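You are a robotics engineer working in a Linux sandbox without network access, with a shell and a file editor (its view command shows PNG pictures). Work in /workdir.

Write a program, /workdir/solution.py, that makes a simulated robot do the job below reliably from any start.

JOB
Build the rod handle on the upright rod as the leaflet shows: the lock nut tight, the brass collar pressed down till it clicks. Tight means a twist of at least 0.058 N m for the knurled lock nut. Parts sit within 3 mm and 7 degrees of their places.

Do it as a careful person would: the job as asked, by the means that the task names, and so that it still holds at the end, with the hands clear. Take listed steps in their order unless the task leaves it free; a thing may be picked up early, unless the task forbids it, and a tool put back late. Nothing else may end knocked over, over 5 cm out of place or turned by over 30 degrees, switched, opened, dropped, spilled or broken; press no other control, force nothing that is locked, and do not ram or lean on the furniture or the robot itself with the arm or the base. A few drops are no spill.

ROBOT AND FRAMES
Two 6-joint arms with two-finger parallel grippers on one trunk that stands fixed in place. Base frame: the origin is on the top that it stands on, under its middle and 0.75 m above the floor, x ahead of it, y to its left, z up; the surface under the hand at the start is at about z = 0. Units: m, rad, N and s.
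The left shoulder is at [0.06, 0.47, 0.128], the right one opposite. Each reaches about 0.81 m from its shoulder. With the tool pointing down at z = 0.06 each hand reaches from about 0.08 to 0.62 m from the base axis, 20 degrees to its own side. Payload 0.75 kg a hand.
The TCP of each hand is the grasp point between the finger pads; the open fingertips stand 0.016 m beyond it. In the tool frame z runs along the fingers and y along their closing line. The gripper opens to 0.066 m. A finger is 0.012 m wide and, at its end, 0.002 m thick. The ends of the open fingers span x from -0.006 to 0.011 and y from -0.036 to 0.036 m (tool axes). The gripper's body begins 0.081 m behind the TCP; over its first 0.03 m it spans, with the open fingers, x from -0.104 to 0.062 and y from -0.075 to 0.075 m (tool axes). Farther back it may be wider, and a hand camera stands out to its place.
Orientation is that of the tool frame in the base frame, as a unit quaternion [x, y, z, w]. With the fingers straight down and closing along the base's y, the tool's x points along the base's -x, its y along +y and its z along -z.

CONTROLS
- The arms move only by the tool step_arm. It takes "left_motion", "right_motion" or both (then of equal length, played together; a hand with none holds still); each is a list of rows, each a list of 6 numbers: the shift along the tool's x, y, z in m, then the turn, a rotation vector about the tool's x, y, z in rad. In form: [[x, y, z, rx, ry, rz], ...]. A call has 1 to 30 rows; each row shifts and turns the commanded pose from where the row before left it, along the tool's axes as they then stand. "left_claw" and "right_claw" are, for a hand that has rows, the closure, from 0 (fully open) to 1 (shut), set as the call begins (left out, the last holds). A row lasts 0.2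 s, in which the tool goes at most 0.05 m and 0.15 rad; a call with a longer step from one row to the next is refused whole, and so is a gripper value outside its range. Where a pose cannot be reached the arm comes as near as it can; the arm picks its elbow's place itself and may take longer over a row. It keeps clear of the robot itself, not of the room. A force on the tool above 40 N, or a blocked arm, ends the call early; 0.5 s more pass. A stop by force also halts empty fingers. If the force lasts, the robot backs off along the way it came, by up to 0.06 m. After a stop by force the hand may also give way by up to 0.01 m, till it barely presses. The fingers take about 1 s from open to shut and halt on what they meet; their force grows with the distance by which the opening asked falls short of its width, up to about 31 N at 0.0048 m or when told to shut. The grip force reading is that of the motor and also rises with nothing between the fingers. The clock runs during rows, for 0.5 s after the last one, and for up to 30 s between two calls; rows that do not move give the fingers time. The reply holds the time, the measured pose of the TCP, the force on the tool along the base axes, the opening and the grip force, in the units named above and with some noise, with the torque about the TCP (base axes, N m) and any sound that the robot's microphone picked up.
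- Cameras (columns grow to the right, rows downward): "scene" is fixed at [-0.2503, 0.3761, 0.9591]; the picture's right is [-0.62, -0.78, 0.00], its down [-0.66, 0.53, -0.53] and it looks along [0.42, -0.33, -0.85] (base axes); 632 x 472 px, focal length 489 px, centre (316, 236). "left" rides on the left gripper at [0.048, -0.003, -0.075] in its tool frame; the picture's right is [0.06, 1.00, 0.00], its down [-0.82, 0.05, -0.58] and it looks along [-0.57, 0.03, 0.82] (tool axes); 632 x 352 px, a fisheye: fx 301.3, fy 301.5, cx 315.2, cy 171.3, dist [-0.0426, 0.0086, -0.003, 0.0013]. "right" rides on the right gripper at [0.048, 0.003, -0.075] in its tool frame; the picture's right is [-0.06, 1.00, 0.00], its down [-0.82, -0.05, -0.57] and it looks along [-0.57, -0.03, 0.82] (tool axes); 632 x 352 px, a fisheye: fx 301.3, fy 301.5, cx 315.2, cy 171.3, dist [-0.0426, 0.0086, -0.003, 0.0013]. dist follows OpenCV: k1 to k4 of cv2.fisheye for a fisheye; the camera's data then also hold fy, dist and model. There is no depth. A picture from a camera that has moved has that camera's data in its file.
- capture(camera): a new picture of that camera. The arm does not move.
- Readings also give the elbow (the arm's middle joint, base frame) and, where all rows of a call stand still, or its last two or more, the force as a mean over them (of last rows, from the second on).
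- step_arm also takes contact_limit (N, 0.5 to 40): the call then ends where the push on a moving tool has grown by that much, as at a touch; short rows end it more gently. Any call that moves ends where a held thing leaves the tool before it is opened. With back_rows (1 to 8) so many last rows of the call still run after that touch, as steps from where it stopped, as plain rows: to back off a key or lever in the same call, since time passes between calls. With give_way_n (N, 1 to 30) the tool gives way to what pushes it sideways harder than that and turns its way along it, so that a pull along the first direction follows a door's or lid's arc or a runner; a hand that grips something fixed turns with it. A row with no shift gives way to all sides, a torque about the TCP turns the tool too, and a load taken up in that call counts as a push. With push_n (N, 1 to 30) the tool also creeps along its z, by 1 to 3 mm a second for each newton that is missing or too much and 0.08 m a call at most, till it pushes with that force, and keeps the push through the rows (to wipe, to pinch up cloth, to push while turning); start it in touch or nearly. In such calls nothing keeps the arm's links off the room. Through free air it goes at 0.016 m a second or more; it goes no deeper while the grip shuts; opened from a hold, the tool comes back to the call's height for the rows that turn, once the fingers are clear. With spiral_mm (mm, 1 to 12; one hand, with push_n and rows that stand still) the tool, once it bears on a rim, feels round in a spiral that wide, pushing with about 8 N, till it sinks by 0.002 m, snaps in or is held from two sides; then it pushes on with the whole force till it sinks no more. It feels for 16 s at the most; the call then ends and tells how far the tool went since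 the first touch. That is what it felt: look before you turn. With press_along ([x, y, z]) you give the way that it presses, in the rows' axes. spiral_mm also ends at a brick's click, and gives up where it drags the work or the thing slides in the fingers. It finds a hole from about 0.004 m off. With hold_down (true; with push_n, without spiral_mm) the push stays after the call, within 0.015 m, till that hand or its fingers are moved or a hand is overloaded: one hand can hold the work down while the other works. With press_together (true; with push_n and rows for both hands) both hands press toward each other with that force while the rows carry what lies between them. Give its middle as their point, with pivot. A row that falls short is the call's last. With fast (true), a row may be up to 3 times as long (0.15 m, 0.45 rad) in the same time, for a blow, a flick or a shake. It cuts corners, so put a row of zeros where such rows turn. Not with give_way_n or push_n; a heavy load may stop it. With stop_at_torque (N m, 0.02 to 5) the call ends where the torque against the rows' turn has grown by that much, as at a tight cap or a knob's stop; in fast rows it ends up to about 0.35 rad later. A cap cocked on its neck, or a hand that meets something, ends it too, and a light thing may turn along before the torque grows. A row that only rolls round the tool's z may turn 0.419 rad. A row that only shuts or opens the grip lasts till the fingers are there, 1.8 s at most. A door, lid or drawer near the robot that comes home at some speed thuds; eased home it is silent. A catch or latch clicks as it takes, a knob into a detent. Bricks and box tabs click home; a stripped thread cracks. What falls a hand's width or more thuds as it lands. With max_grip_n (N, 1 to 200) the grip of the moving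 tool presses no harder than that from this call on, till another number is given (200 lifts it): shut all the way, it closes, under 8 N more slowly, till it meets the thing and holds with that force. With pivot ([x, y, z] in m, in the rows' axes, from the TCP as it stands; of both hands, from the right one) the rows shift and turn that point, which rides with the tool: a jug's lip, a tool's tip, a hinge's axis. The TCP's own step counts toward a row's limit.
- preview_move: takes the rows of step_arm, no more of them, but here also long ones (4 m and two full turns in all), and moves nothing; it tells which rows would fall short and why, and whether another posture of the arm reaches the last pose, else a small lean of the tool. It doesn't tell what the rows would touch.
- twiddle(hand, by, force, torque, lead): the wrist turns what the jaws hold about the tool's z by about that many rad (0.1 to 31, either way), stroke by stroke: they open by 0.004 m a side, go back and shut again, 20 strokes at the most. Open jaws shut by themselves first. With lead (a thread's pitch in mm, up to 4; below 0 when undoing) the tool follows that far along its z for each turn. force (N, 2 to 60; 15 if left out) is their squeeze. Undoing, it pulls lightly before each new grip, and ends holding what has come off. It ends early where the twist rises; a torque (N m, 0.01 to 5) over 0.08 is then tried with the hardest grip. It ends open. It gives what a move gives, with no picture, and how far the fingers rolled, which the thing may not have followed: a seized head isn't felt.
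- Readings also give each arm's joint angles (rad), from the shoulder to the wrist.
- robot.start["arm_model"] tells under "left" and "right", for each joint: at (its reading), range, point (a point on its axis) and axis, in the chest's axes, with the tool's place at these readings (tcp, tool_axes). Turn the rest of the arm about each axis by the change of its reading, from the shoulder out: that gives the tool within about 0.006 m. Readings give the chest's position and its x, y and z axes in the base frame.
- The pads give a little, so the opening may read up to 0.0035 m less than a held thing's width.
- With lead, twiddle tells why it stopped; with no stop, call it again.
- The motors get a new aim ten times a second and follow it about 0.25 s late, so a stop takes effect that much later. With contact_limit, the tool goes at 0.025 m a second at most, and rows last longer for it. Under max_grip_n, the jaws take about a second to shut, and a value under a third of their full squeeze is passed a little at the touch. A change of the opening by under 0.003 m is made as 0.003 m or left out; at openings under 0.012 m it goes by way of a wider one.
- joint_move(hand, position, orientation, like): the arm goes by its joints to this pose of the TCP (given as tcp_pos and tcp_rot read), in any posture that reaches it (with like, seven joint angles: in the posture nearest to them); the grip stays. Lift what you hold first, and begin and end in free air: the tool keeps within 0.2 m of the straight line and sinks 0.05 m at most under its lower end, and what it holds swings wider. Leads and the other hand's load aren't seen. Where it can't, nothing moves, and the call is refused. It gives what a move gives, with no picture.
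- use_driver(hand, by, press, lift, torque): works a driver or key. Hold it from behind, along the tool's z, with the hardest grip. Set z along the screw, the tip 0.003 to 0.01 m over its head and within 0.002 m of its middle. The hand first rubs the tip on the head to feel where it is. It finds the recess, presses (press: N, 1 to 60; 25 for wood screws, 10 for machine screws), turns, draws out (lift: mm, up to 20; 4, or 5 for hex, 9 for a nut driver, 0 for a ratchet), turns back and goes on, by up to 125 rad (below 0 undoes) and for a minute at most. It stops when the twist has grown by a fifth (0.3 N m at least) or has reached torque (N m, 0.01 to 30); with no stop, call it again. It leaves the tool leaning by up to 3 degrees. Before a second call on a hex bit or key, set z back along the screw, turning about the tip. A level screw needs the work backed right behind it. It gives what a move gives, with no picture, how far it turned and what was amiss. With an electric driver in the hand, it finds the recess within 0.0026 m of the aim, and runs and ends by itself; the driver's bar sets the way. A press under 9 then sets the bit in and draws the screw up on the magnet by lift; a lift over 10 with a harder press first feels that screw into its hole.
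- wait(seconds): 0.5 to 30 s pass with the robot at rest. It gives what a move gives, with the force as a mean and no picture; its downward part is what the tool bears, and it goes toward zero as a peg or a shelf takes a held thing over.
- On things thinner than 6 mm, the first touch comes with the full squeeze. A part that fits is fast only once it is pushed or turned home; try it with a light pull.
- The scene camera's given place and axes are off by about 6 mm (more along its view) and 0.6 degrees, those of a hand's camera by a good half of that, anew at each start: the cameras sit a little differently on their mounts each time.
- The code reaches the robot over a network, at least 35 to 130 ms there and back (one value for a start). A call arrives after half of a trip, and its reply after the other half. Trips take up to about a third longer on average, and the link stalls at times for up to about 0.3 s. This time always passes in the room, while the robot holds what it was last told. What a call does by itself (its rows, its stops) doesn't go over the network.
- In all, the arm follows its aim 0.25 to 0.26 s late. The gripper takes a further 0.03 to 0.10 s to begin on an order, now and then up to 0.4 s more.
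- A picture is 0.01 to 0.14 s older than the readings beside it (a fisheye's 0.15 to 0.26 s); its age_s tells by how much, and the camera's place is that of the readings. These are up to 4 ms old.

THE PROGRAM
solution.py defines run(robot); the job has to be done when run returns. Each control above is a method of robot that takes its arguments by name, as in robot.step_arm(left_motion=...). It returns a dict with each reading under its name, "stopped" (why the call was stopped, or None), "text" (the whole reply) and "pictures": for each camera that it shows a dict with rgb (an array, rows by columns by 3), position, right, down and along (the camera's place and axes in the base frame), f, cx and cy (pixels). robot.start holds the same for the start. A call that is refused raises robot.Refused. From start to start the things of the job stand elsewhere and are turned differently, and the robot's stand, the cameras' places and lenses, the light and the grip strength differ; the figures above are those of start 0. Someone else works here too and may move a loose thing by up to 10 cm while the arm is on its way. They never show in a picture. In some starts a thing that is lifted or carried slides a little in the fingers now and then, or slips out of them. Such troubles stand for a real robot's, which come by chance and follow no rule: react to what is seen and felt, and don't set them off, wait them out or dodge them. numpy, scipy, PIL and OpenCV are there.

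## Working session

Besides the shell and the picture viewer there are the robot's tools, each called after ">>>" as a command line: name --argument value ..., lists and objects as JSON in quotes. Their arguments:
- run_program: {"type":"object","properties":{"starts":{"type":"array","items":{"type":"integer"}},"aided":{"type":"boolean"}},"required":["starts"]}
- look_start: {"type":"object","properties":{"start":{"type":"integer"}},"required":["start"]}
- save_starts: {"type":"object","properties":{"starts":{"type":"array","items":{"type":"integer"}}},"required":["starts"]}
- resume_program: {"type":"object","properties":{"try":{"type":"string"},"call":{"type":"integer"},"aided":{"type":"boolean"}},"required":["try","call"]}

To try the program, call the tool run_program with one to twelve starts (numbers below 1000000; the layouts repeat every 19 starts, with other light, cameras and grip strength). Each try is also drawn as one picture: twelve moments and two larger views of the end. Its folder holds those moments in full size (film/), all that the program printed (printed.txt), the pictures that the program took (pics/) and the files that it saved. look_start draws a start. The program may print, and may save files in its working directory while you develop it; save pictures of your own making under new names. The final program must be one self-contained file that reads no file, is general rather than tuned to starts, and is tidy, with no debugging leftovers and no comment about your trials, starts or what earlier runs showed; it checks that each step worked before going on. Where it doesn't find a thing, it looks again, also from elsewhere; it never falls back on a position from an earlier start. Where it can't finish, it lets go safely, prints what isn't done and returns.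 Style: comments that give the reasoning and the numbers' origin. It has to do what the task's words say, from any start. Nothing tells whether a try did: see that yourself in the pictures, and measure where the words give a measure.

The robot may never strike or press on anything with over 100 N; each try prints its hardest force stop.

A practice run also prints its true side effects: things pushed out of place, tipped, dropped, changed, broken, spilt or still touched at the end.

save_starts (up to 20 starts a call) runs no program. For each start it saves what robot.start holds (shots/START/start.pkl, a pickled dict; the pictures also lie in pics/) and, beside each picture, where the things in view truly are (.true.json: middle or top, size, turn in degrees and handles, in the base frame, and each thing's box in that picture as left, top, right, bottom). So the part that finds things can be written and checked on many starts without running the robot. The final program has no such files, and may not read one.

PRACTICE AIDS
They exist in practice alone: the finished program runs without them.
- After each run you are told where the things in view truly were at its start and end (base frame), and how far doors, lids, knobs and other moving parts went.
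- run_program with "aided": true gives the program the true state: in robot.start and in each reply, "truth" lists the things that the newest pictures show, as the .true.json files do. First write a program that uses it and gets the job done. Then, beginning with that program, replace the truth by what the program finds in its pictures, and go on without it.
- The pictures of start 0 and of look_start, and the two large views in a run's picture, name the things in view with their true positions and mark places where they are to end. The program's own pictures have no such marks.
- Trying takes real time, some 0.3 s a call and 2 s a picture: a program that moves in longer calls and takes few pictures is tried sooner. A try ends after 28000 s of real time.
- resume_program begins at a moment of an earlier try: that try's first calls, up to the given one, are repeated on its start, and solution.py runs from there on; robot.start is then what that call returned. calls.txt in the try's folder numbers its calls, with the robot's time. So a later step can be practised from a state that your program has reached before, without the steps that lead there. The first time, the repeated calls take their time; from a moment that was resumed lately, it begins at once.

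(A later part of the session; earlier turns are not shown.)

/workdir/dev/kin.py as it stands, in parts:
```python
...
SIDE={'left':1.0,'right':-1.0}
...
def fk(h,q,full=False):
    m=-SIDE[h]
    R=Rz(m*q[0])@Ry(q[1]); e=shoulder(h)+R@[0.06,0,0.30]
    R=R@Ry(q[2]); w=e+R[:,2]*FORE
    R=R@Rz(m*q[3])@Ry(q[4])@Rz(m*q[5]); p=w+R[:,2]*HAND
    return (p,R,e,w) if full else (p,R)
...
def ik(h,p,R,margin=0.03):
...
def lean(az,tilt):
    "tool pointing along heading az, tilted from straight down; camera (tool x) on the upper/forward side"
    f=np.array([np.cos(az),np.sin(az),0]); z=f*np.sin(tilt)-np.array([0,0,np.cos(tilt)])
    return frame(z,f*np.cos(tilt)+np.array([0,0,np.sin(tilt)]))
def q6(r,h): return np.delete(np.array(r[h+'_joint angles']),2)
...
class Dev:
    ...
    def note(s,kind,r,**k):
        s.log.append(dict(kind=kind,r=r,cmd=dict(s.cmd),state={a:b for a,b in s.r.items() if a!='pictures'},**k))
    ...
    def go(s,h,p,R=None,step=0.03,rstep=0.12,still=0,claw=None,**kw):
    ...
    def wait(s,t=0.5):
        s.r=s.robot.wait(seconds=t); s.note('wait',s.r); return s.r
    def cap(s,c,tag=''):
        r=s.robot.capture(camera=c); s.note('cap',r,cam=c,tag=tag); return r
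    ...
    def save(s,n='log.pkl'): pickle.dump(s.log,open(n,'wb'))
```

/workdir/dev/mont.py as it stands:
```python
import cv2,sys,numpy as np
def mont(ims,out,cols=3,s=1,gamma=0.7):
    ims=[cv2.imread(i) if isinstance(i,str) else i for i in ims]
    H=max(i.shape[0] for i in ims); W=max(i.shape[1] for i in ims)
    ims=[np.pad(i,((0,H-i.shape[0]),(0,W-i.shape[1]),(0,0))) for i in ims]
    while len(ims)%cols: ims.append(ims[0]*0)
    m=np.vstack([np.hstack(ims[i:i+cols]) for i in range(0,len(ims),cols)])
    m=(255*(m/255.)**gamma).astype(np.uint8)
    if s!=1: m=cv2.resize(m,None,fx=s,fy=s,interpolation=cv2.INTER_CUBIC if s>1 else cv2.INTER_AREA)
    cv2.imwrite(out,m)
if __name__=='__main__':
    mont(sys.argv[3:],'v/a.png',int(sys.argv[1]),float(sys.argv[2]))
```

View /workdir/v/a.png

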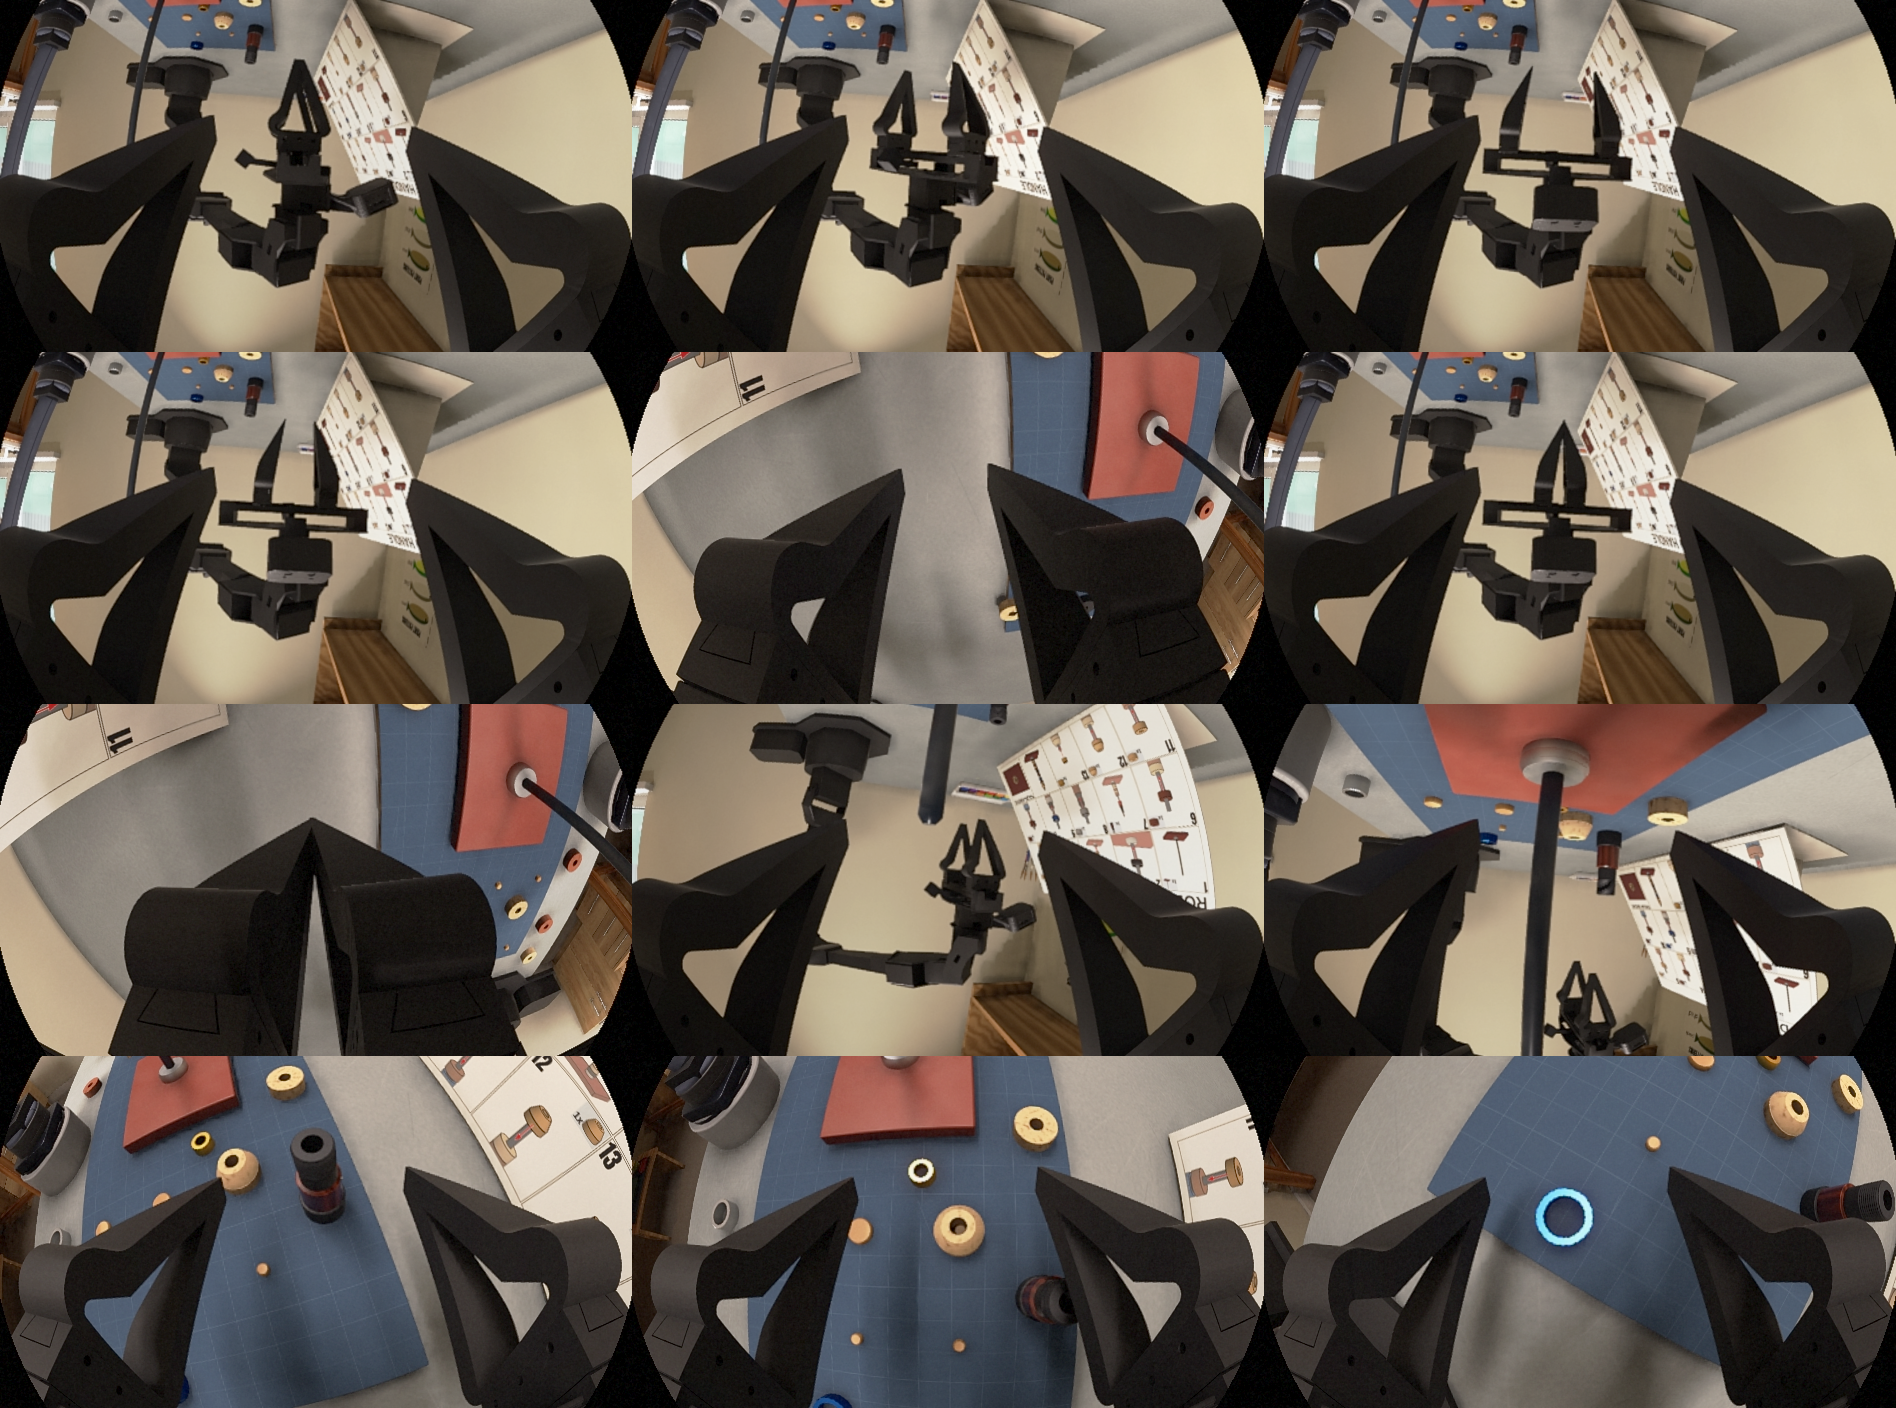

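```bash
cd /workdir && python3 - <<'E'
exec(open('dev/kin.py').read())
np.set_printoptions(suppress=True,linewidth=200)
L=pickle.load(open('runs/005_start11/log.pkl','rb'))
for e in L:
    if e['kind']in('go','jm') and e['h']=='right':
        q=q6(e['r'],'right'); s=ik('right',*e['cmd']['right']); s=min(s,key=lambda a:abs(a-q).sum())
        ex=[l for l in e['r']['text'].split('\n') if not l.startswith(('left_','right_','time','chest','right joints'))]
        print(q,((q-s)*1e3).round(0),ex)
E
```

```text
[0.979 0.721 0.756 0.    1.677 0.977] [ -4.   0.  26.   0. -15.  -6.] []
[0.981 0.733 0.737 0.    1.689 1.761] [-2. 12.  7.  0. -3. -7.] []
[ 0.981  0.735  0.737  0.     1.689 -0.581] [-2. 14.  7.  0. -3.  7.] []
[ 0.981  0.735  0.737  0.     1.689 -0.588] [-2. 14.  7.  0. -3.  0.] []
[ 0.981  0.735  0.737  0.     1.689 -0.588] [-2. 14.  7.  0. -3.  0.] []
[0.981 0.737 0.73  0.    1.698 0.976] [-2. 16.  0.  0.  6. -7.] []
[0.981 0.737 0.73  0.    1.698 0.977] [-2. 16.  5.  0.  2. -6.] []
[0.981 0.737 0.723 0.    1.703 0.977] [-2. 15.  3.  0.  3. -6.] []
[0.981 0.738 0.721 0.    1.707 0.979] [-2. 15.  6.  0.  3. -4.] []
[0.983 0.738 0.717 0.    1.709 0.979] [ 0. 14.  7.  0.  1. -4.] []
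[0.983 0.738 0.71  0.    1.712 0.979] [ 0. 13.  5.  0.  0. -4.] []
[0.983 0.738 0.712 0.    1.709 0.979] [ 0. 15. -3.  0.  5. -4.] []
[0.983 0.738 0.719 0.    1.702 0.979] [ 0. 17. -6.  0.  6. -4.] []
[0.983 0.738 0.735 0.    1.691 0.979] [ 0. 18.  1.  0.  3. -4.] []
[0.983 0.738 0.735 0.    1.691 0.979] [ 0. 20. -9.  0. 11. -4.] []
[0.983 0.738 0.749 0.    1.679 0.979] [ 0. 21. -4.  0.  7. -4.] []
[0.983 0.738 0.763 0.    1.669 0.979] [ 0. 22.  2.  0.  5. -4.] []
[0.983 0.737 0.764 0.    1.665 0.979] [ 0. 22. -6.  0.  8. -4.] []
[0.983 0.737 0.77  0.    1.658 0.979] [ 0. 23. -9.  0.  9. -4.] []
[0.983 0.737 0.777 0.    1.655 0.979] [-1. 27. -8.  0.  8. -5.] []
[0.983 0.737 0.792 0.    1.646 0.981] [-3. 30.  2.  0.  2. -5.] []
[0.984 0.735 0.799 0.    1.642 0.983] [-3. 31.  3.  0.  1. -4.] []
[0.986 0.735 0.805 0.    1.641 0.984] [-3. 34.  3.  0.  2. -5.] []
[0.988 0.735 0.815 0.    1.637 0.986] [-3. 37.  7.  0.  1. -5.] []
[0.988 0.733 0.817 0.    1.637 0.986] [-4. 38.  4.  0.  3. -6.] []
[0.991 0.733 0.817 0.    1.635 0.988] [-3. 41. -2.  0.  4. -6.] []
[0.991 0.731 0.829 0.    1.63  0.988] [-4. 43.  5.  0.  1. -7.] []
[0.991 0.731 0.829 0.    1.63  0.988] [-3. 39. 10.  0. -1. -6.] []
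[0.991 0.731 0.819 0.    1.635 0.988] [-1. 36.  6.  0.  1. -4.] []
[0.991 0.731 0.81  0.    1.639 0.988] [ 0. 33.  2.  0.  3. -3.] []
[0.991 0.731 0.81  0.    1.639 0.988] [ 2. 30.  8.  0.  0. -1.] []
[0.99  0.731 0.808 0.    1.641 0.988] [ 3. 27. 12.  0. -0.  1.] []
[0.988 0.731 0.798 0.002 1.644 0.986] [ 2. 24.  8.  2.  0.  0.] []
[0.986 0.731 0.796 0.002 1.644 0.984] [ 2. 21. 11.  2. -3. -0.] []
[0.986 0.731 0.796 0.002 1.644 0.984] [ 3. 17. 17.  2. -5.  1.] []
[ 0.63  -0.169  1.885  0.     1.452  0.627] [14. 41. -9.  0. -6. 11.] []
[ 0.525 -0.194  2.608  1.56   0.682  0.97 ] [  3.  26.  -2.   2.   2. -16.] []
[ 0.803 -0.091  2.363  1.124  0.682  1.365] [  1.  -4.  17.  11. -10.  -2.] []
[ 0.613 -0.253  2.581  0.731  1.028  1.035] [ 13.  30.   2.  10. -17.  -2.] []
```

```bash
cd /workdir && ls runs/005_start11/pics/*.png | tr '\n' ' '; python3 - <<'E'
import cv2,glob,numpy as np,sys
sys.path.insert(0,'dev')
from mont import mont
fs=sorted(glob.glob('runs/005_start11/pics/*t.png'))[2:]
def c(n,x0,y0,w=100,h=80,s=5):
    return cv2.resize(cv2.imread(fs[n])[y0:y0+h,x0:x0+w],(500,400),interpolation=cv2.INTER_CUBIC)
mont([c(7,255,60),c(8,240,20),c(8,290,105,120,96),c(9,240,65,140,112),c(10,260,95,140,112),c(11,490,100,130,104),c(0,200,50,220,176),c(2,190,50,220,176),c(11,250,120)],'v/a.png',3)
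exec(open('dev/kin.py').read())
L=pickle.load(open('runs/005_start11/log.pkl','rb'))
X=[];Y=[]
for e in L:
    if e['kind']in('go','jm'):
        h=e['h']
        q=q6(e['r'],h); s=ik(h,*e['cmd'][h]); s=min(s,key=lambda a:abs(a-q).sum())
        p,R=fk(h,q); J=[]
        for i in range(6):
            p2,R2=fk(h,q+1e-5*np.eye(6)[i]); J.append(np.r_[p2-p,Rot.from_matrix(R2@R.T).as_rotvec()]/1e-5)
        X.append(q-s);Y.append(np.array(J)@np.r_[e['r'][h+'_ft_force'],e['r'][h+'_ft_torque']])
X=np.array(X);Y=np.array(Y)
for i in range(6): c=np.polyfit(X[:,i],Y[:,i],1); print(i,c,np.std(Y[:,i]-np.polyval(c,X[:,i])))
E
```

```text
runs/005_start11/pics/000_left.png runs/005_start11/pics/000_right.png runs/005_start11/pics/000_scene.png runs/005_start11/pics/006_left.png runs/005_start11/pics/008_left.png runs/005_start11/pics/011_left.png runs/005_start11/pics/013_left.png runs/005_start11/pics/014_right.png runs/005_start11/pics/016_left.png runs/005_start11/pics/017_right.png runs/005_start11/pics/058_left.png runs/005_start11/pics/061_left.png runs/005_start11/pics/066_right.png runs/005_start11/pics/067_scene.png runs/005_start11/pics/069_right.png runs/005_start11/pics/071_right.png 0 [ 6.68388234 -0.09116007] 0.39587353948218285
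1 [-22.24844323   0.45946849] 2.0027636954569714
2 [231.79024546  -0.98713418] 2.9276033492024744
3 [-1.25599986 -0.02157001] 0.24041872631302647
4 [-26.26400923  -0.12240905] 2.4368689526777216
5 [0.06973971 0.00162206] 0.03625819485078199
```

View /workdir/v/a.png

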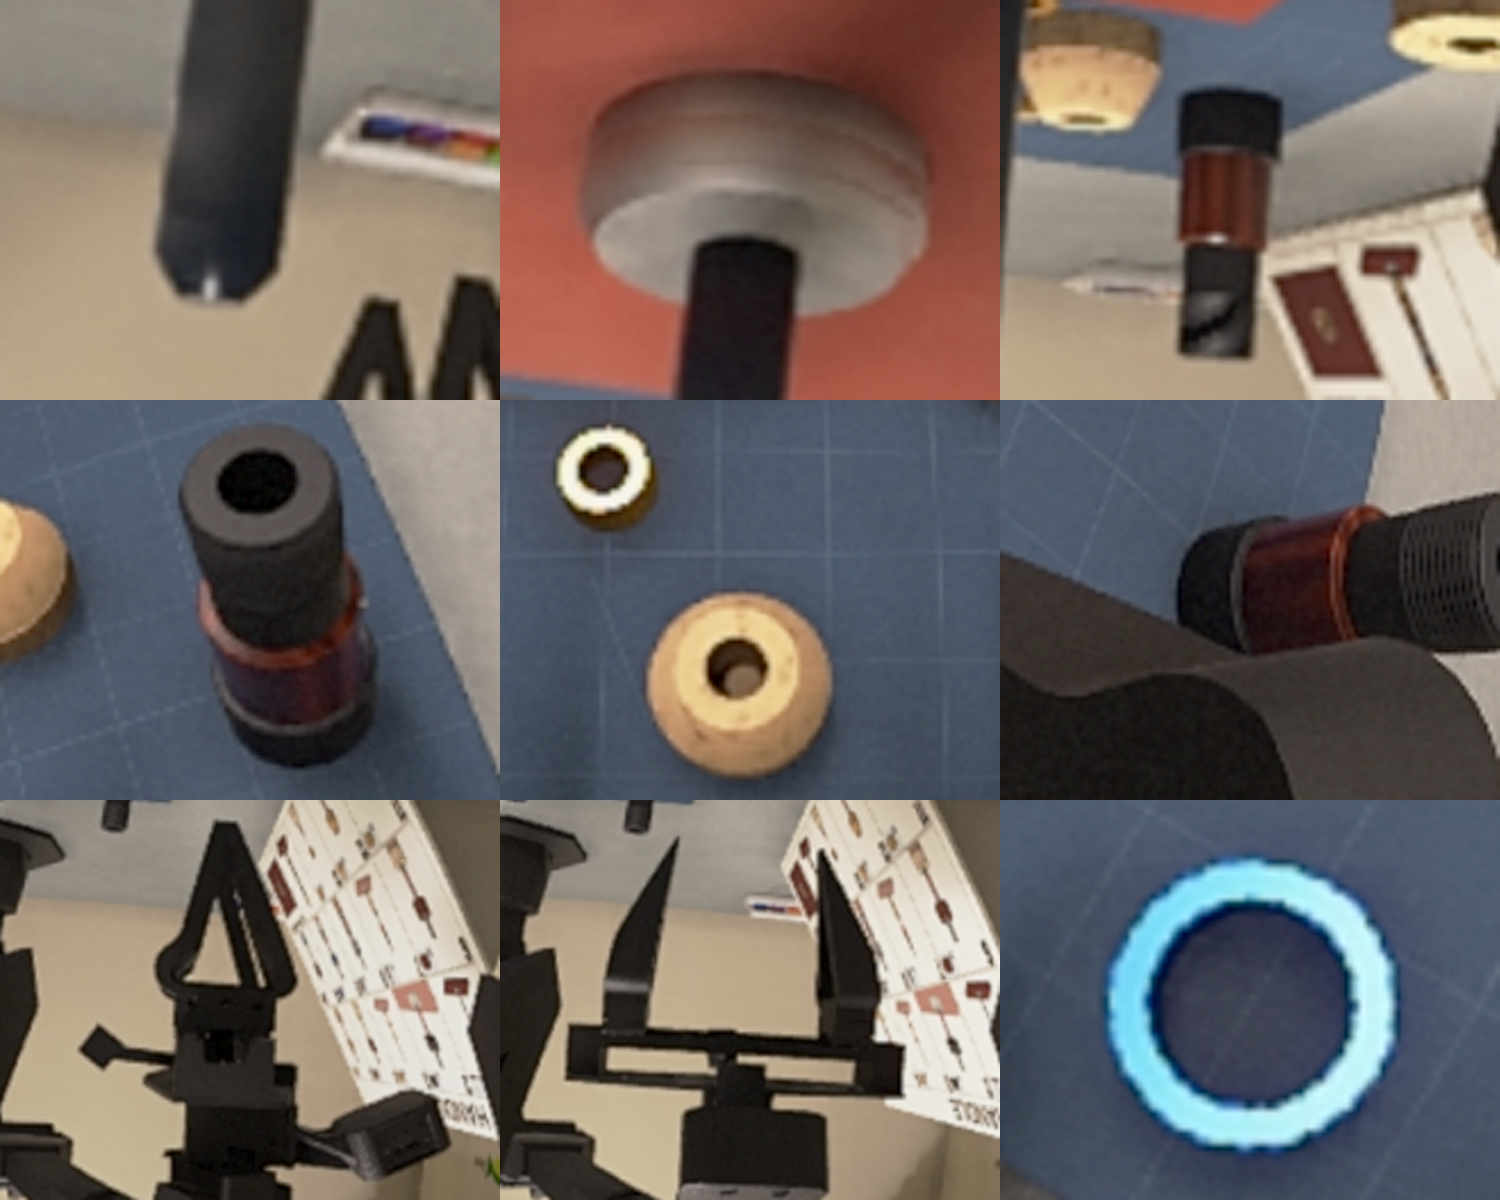

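```bash
cd /workdir && cat >> dev/kin.py <<'E'
def _rows(h,P0,qs):
    rows=[];p0,R0=P0
    for q in qs:
        p,R=fk(h,q); rows.append([float(v) for v in np.r_[R0.T@(p-p0),Rot.from_matrix(R0.T@R).as_rotvec()]]); p0,R0=p,R
    return rows
def qcmd(d,h):
    q=q6(d.r,h); return min(ik(h,*d.cmd[h],margin=-1),key=lambda a:abs(a-q).sum())
def goq(d,h,q1,still=0,claw=None,step=0.045,**kw):
    q0=qcmd(d,h); n=1
    while True:
        rows=_rows(h,d.cmd[h],[q0+(q1-q0)*(i+1)/n for i in range(n)]); a=np.array(rows)
        if np.linalg.norm(a[:,:3],axis=1).max()<step and np.linalg.norm(a[:,3:],axis=1).max()<0.14: break
        n+=1
    rows+=[[0.]*6]*still
    if claw is not None: kw[h+'_claw']=claw
    for i in range(0,len(rows),30):
        d.r=d.robot.step_arm(**{h+'_motion':rows[i:i+30]},**kw)
        if d.r['stopped']: print('STOP',d.r['stopped']); break
    d.cmd[h]=fk(h,q1); d.note('go',d.r,h=h,q=q1)
def ik1(h,p,R):
    s=[q for q in ik(h,p,R,0.08) if q[4]>0.25]
    return s[0] if s else None
def lowest(h,q0,q1):
    z=1;m=1
    for t in np.linspace(0,1,20):
        p,R=fk(h,q0+(q1-q0)*t)
        P=p+np.array([[0,0.036,0.016],[0,-0.036,0.016],[-0.104,0,-0.1],[0.06,0,-0.07],[0,0.08,-0.08],[0,-0.08,-0.08],[0,0,-0.23]])@R.T
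        z=min(z,P[:,2].min()); m=min(m,np.hypot(P[:,0],P[:,1]).min())
    return z,m
E
cat > dev/e2.py <<'E'
def run(robot):
    d=Dev(robot); D=np.radians; rng=np.random.default_rng(1); T0=time.time()
    y0=0.0
    try:
        for h in SIDE:
            d.go(h,[d.cmd[h][0][0]-0.03,d.cmd[h][0][1]+SIDE[h]*0.03,0.31])
            goq(d,h,ik1(h,[0.28,SIDE[h]*0.45,0.31],lean(np.pi,0)))
        for h in SIDE:
            S=SIDE[h]; n=0
            while n<16:
                p=[rng.uniform(0.1,0.32),y0+S*rng.uniform(0.0,0.25),rng.uniform(0.29,0.32)]
                q=ik1(h,p,lean(-S*D(rng.uniform(100,260)),D(rng.uniform(-5,60))))
                if q is None: continue
                z,m=lowest(h,qcmd(d,h),q)
                if z<0.26 or m<0.1: continue
                goq(d,h,q,still=2); d.cap(h,'hi'); n+=1
            print('real',time.time()-T0,d.r['time'])
            R=lean(-S*D(110),D(45)); f=np.array([np.cos(-S*D(110)),np.sin(-S*D(110)),0])
            goq(d,h,ik1(h,np.array([0.183,y0,0.33])-0.02*f,R))
            qb=ik1(h,np.array([0.183,y0,0.275])-0.02*f,R); goq(d,h,qb,still=2); d.cap(h,'rod')
            off=np.zeros(6); dr=rng.choice([-1,1],6); amp=np.array([0.03,0.04,0.03,0.04,0.04,0.04])
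            for k in range(48):
                off+=dr*rng.uniform(0.002,0.012,6); dr=np.where(abs(off)>amp,-np.sign(off),dr)
                goq(d,h,qb+off,still=0)
                if k%4==3: d.wait(); d.cap(h,'rod')
            print('real',time.time()-T0,d.r['time'])
            goq(d,h,ik1(h,np.array([0.183,y0,0.33])-0.02*f,R))
            goq(d,h,ik1(h,[0.28,SIDE[h]*0.45,0.33],lean(np.pi,0)))
    finally: d.save()
E
cat dev/kin.py dev/e2.py > solution.py
```

```text
(no output)
```

>>> run_program --starts '[9,18]' --aided true

```text
start 9: the program ran to its end; ended at 203 s after 222 calls; force stops 0; side effects: none; picture: runs/006_start9/film.png
truly, at the start (base frame, m): rubber butt ring middle [0.208, 0.194, 0.016], turned -106.0 degrees; pale cork ring middle [0.151, 0.155, 0.016], turned -173.0 degrees; pale cork ring middle [0.277, 0.255, 0.016], turned -11.0 degrees; dark cork ring middle [0.034, 0.162, 0.006], turned 71.0 degrees; pale cork ring middle [0.335, 0.115, 0.006], turned 176.0 degrees; dark cork ring middle [0.088, 0.233, 0.016], turned -105.0 degrees; reel seat middle [0.285, -0.074, 0.043], turned 75.0 degrees; sliding hood middle [0.205, -0.253, 0.017], turned 115.0 degrees; dark cork ring middle [0.279, 0.077, 0.016], turned 3.0 degrees; pale cork ring middle [0.03, 0.324, 0.006], turned 59.0 degrees; cork nose cone middle [0.275, -0.208, 0.02], turned 70.0 degrees; knurled lock nut middle [0.097, -0.215, 0.016], turned -88.0 degrees; brass collar middle [0.205, -0.144, 0.015], turned -143.0 degrees; leaflet middle [0.478, -0.275, 0.133], turned -94.0 degrees; paint box middle [0.449, -0.69, 0.008], turned -175.0 degrees; art brush middle [0.644, -0.682, 0.126], turned 108.0 degrees
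truly, at the end (base frame, m): rubber butt ring middle [0.208, 0.194, 0.016], turned -106.0 degrees; pale cork ring middle [0.151, 0.155, 0.016], turned -173.0 degrees; pale cork ring middle [0.277, 0.255, 0.016], turned -11.0 degrees; dark cork ring middle [0.034, 0.162, 0.006], turned 71.0 degrees; pale cork ring middle [0.335, 0.115, 0.006], turned 176.0 degrees; dark cork ring middle [0.088, 0.233, 0.016], turned -105.0 degrees; reel seat middle [0.285, -0.074, 0.043], turned 75.0 degrees; sliding hood middle [0.205, -0.253, 0.017], turned 115.0 degrees; dark cork ring middle [0.279, 0.077, 0.016], turned 3.0 degrees; pale cork ring middle [0.03, 0.324, 0.006], turned 59.0 degrees; cork nose cone middle [0.275, -0.208, 0.02], turned 70.0 degrees; knurled lock nut middle [0.097, -0.215, 0.016], turned -88.0 degrees; brass collar middle [0.205, -0.144, 0.015], turned -143.0 degrees; leaflet middle [0.478, -0.275, 0.133], turned -94.0 degrees; paint box middle [0.449, -0.69, 0.008], turned -175.0 degrees
real 80.79568195343018 48.0
real 163.03657627105713 103.3
real 233.5772590637207 142.4
real 314.68738532066345 198.7

start 18: the program ran to its end; ended at 211 s after 222 calls; force stops 0; side effects: none; picture: runs/006_start18/film.png
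truly, at the start (base frame, m): rubber butt ring middle [0.018, 0.303, 0.006], turned -152.0 degrees; pale cork ring middle [0.175, 0.241, 0.016], turned 91.0 degrees; pale cork ring middle [0.243, 0.222, 0.016], turned -79.0 degrees; dark cork ring middle [0.086, 0.164, 0.016], turned -143.0 degrees; pale cork ring middle [0.345, 0.151, 0.006], turned 130.0 degrees; dark cork ring middle [0.086, 0.3, 0.012], turned 82.0 degrees; reel seat middle [0.302, -0.17, 0.043], turned -117.0 degrees; sliding hood middle [0.031, -0.13, 0.007], turned 96.0 degrees; dark cork ring middle [0.343, 0.005, 0.006], turned -169.0 degrees; pale cork ring middle [0.025, 0.181, 0.006], turned -67.0 degrees; cork nose cone middle [0.213, -0.226, 0.02], turned 87.0 degrees; brass collar middle [0.135, -0.179, 0.015], turned -172.0 degrees; leaflet middle [0.514, -0.269, 0.133], turned -81.0 degrees; paint box middle [0.449, -0.69, 0.008], turned -175.0 degrees; art brush middle [0.644, -0.682, 0.126], turned 108.0 degrees; tall glass middle [0.651, -0.701, 0.075], turned 90.0 degrees
truly, at the end (base frame, m): rubber butt ring middle [0.018, 0.303, 0.006], turned -152.0 degrees; pale cork ring middle [0.175, 0.241, 0.016], turned 91.0 degrees; pale cork ring middle [0.243, 0.222, 0.016], turned -79.0 degrees; dark cork ring middle [0.086, 0.164, 0.016], turned -143.0 degrees; pale cork ring middle [0.345, 0.151, 0.006], turned 130.0 degrees; dark cork ring middle [0.086, 0.3, 0.012], turned 82.0 degrees; reel seat middle [0.302, -0.17, 0.043], turned -117.0 degrees; sliding hood middle [0.031, -0.13, 0.007], turned 96.0 degrees; dark cork ring middle [0.343, 0.005, 0.006], turned -169.0 degrees; pale cork ring middle [0.025, 0.181, 0.006], turned -67.0 degrees; cork nose cone middle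 [0.213, -0.226, 0.02], turned 87.0 degrees; knurled lock nut middle [0.083, -0.17, 0.016], turned -76.0 degrees; brass collar middle [0.135, -0.179, 0.015], turned -172.0 degrees; leaflet middle [0.514, -0.269, 0.133], turned -81.0 degrees; paint box middle [0.449, -0.69, 0.008], turned -175.0 degrees
real 83.71223592758179 49.2
real 168.77425575256348 107.0
real 243.13512349128723 147.3
real 328.9792501926422 206.1
```

```bash
cd /workdir && python3 dev/mont.py 4 0.75 $(ls runs/006_start18/pics/*t.png | tail -n +3 | awk 'NR%3==1' | head -16)
```

```text
(no output)
```

View /workdir/v/a.png

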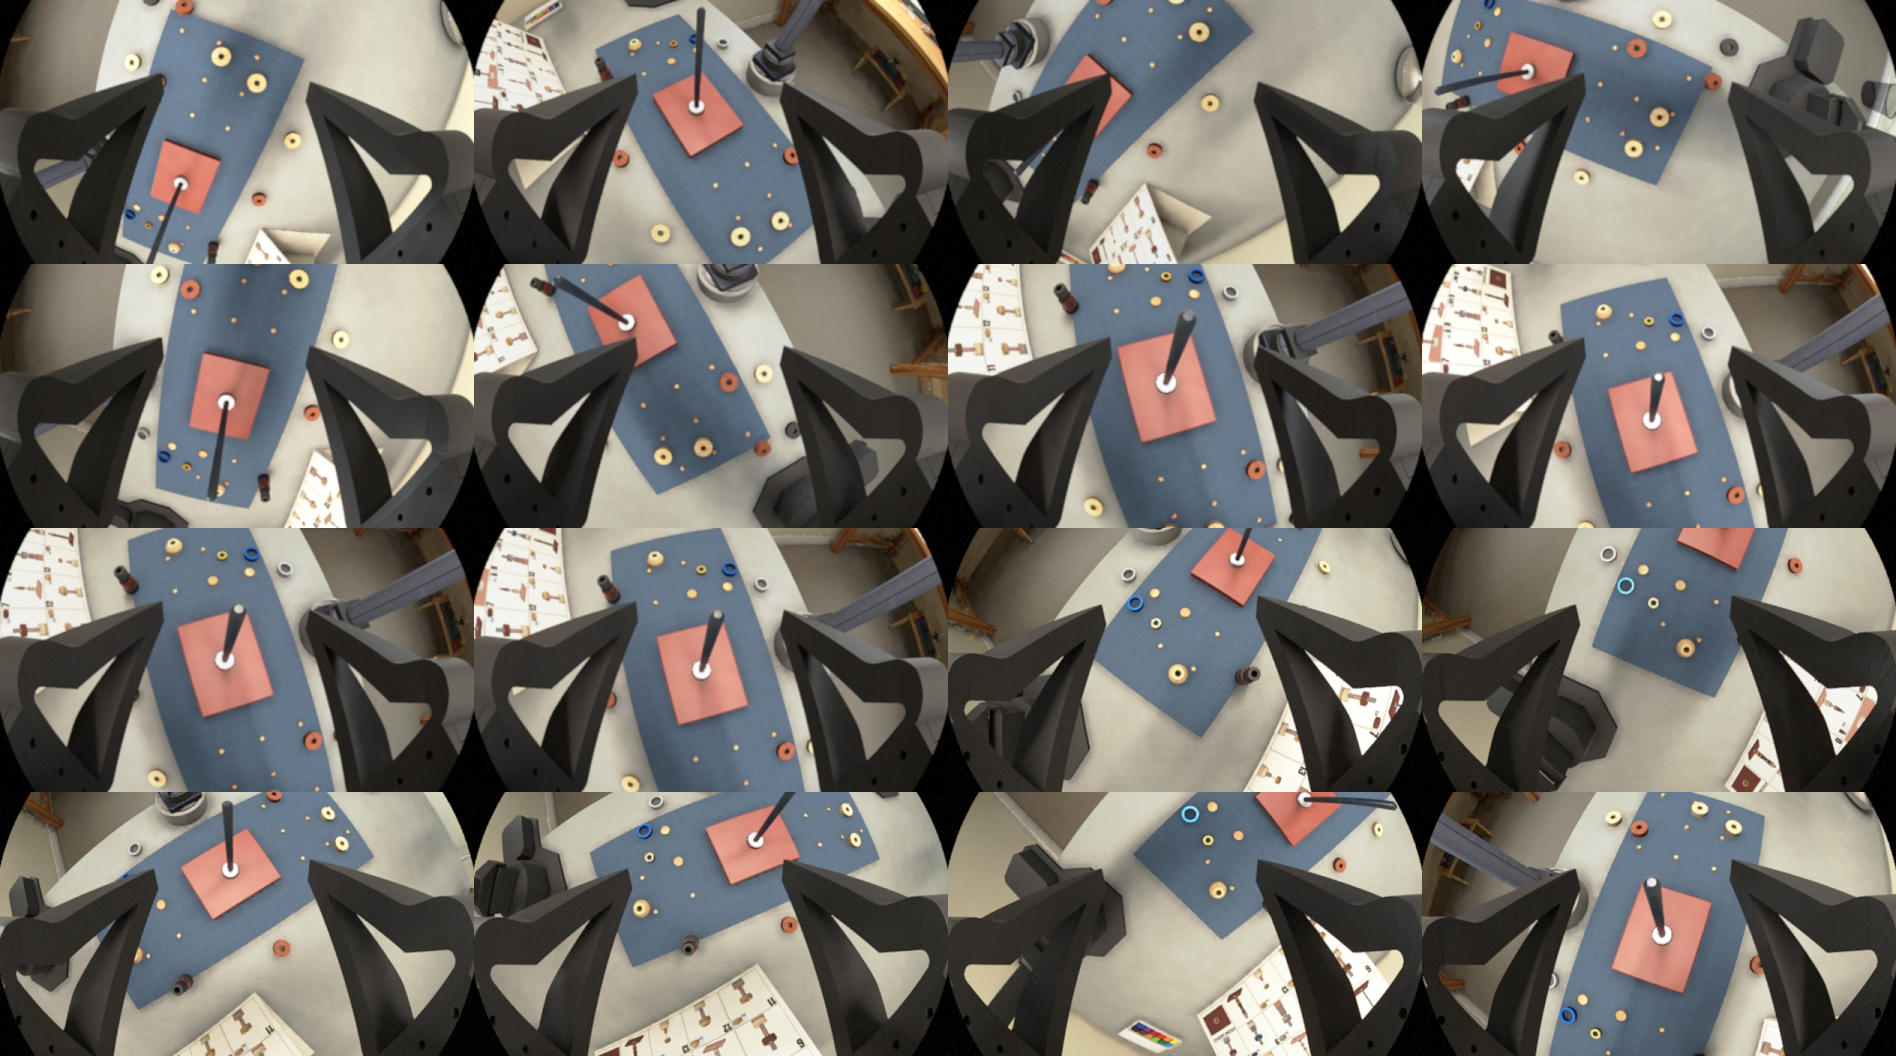

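```bash
cd /workdir && cat > dev/plot.py <<'E'
import cv2,numpy as np
def plot(series,w=380,h=260,title='',line=True):
    im=np.full((h,w,3),255,np.uint8)
    X=np.concatenate([s[0] for s in series]);Y=np.concatenate([s[1] for s in series])
    x0,x1,y0,y1=X.min(),X.max()+1e-9,Y.min(),Y.max()+1e-9
    f=lambda x,y:(int(30+(x-x0)/(x1-x0)*(w-40)),int(h-20-(y-y0)/(y1-y0)*(h-40)))
    if y0<0<y1: cv2.line(im,f(x0,0),f(x1,0),(180,180,180))
    for (x,y),c in zip(series,[(200,0,0),(0,0,200),(0,140,0),(0,120,200),(150,0,150),(0,0,0)]):
        P=[f(a,b) for a,b in zip(x,y)]
        for i,p in enumerate(P):
            cv2.circle(im,p,2,c,-1)
            if i and line: cv2.line(im,P[i-1],p,c)
    for t,p in [(f'{y1:.3g} {title}',(0,14)),(f'{y0:.3g}',(0,h-22)),(f'{x0:.3g}',(25,h-4)),(f'{x1:.3g}',(w-55,h-4))]: cv2.putText(im,t,p,0,0.45,(0,0,0),1,cv2.LINE_AA)
    return im
E
python3 - <<'E'
import sys; sys.path.insert(0,'dev')
from plot import *; from mont import mont
exec(open('dev/kin.py').read())
ims=[]
S={}
for s in (9,18):
  L=pickle.load(open(f'runs/006_start{s}/log.pkl','rb'))
  for h in SIDE:
    E=[e for e in L if e['kind']=='go' and e['h']==h and 'q' in e][-50:-2]
    qc=np.array([e['q'] for e in E]); qm=np.array([q6(e['r'],h) for e in E]); b=qc.mean(0)
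    S[s,h]=((qc-b)*1e3,(qm-b)*1e3); print(b.round(2))
for j in range(6): ims.append(plot([(a[:,j],b[:,j]-a[:,j]) for a,b in S.values()],500,300,title=f'j{j} lag vs cmd'))
mont(ims,'v/b.png',3,gamma=1)
E
```

```text
[1.06 0.01 1.59 0.66 1.06 2.1 ]
[1.06 0.02 1.58 0.66 1.07 2.09]
[1.06 0.01 1.59 0.66 1.06 2.1 ]
[1.06 0.02 1.58 0.66 1.07 2.09]
```

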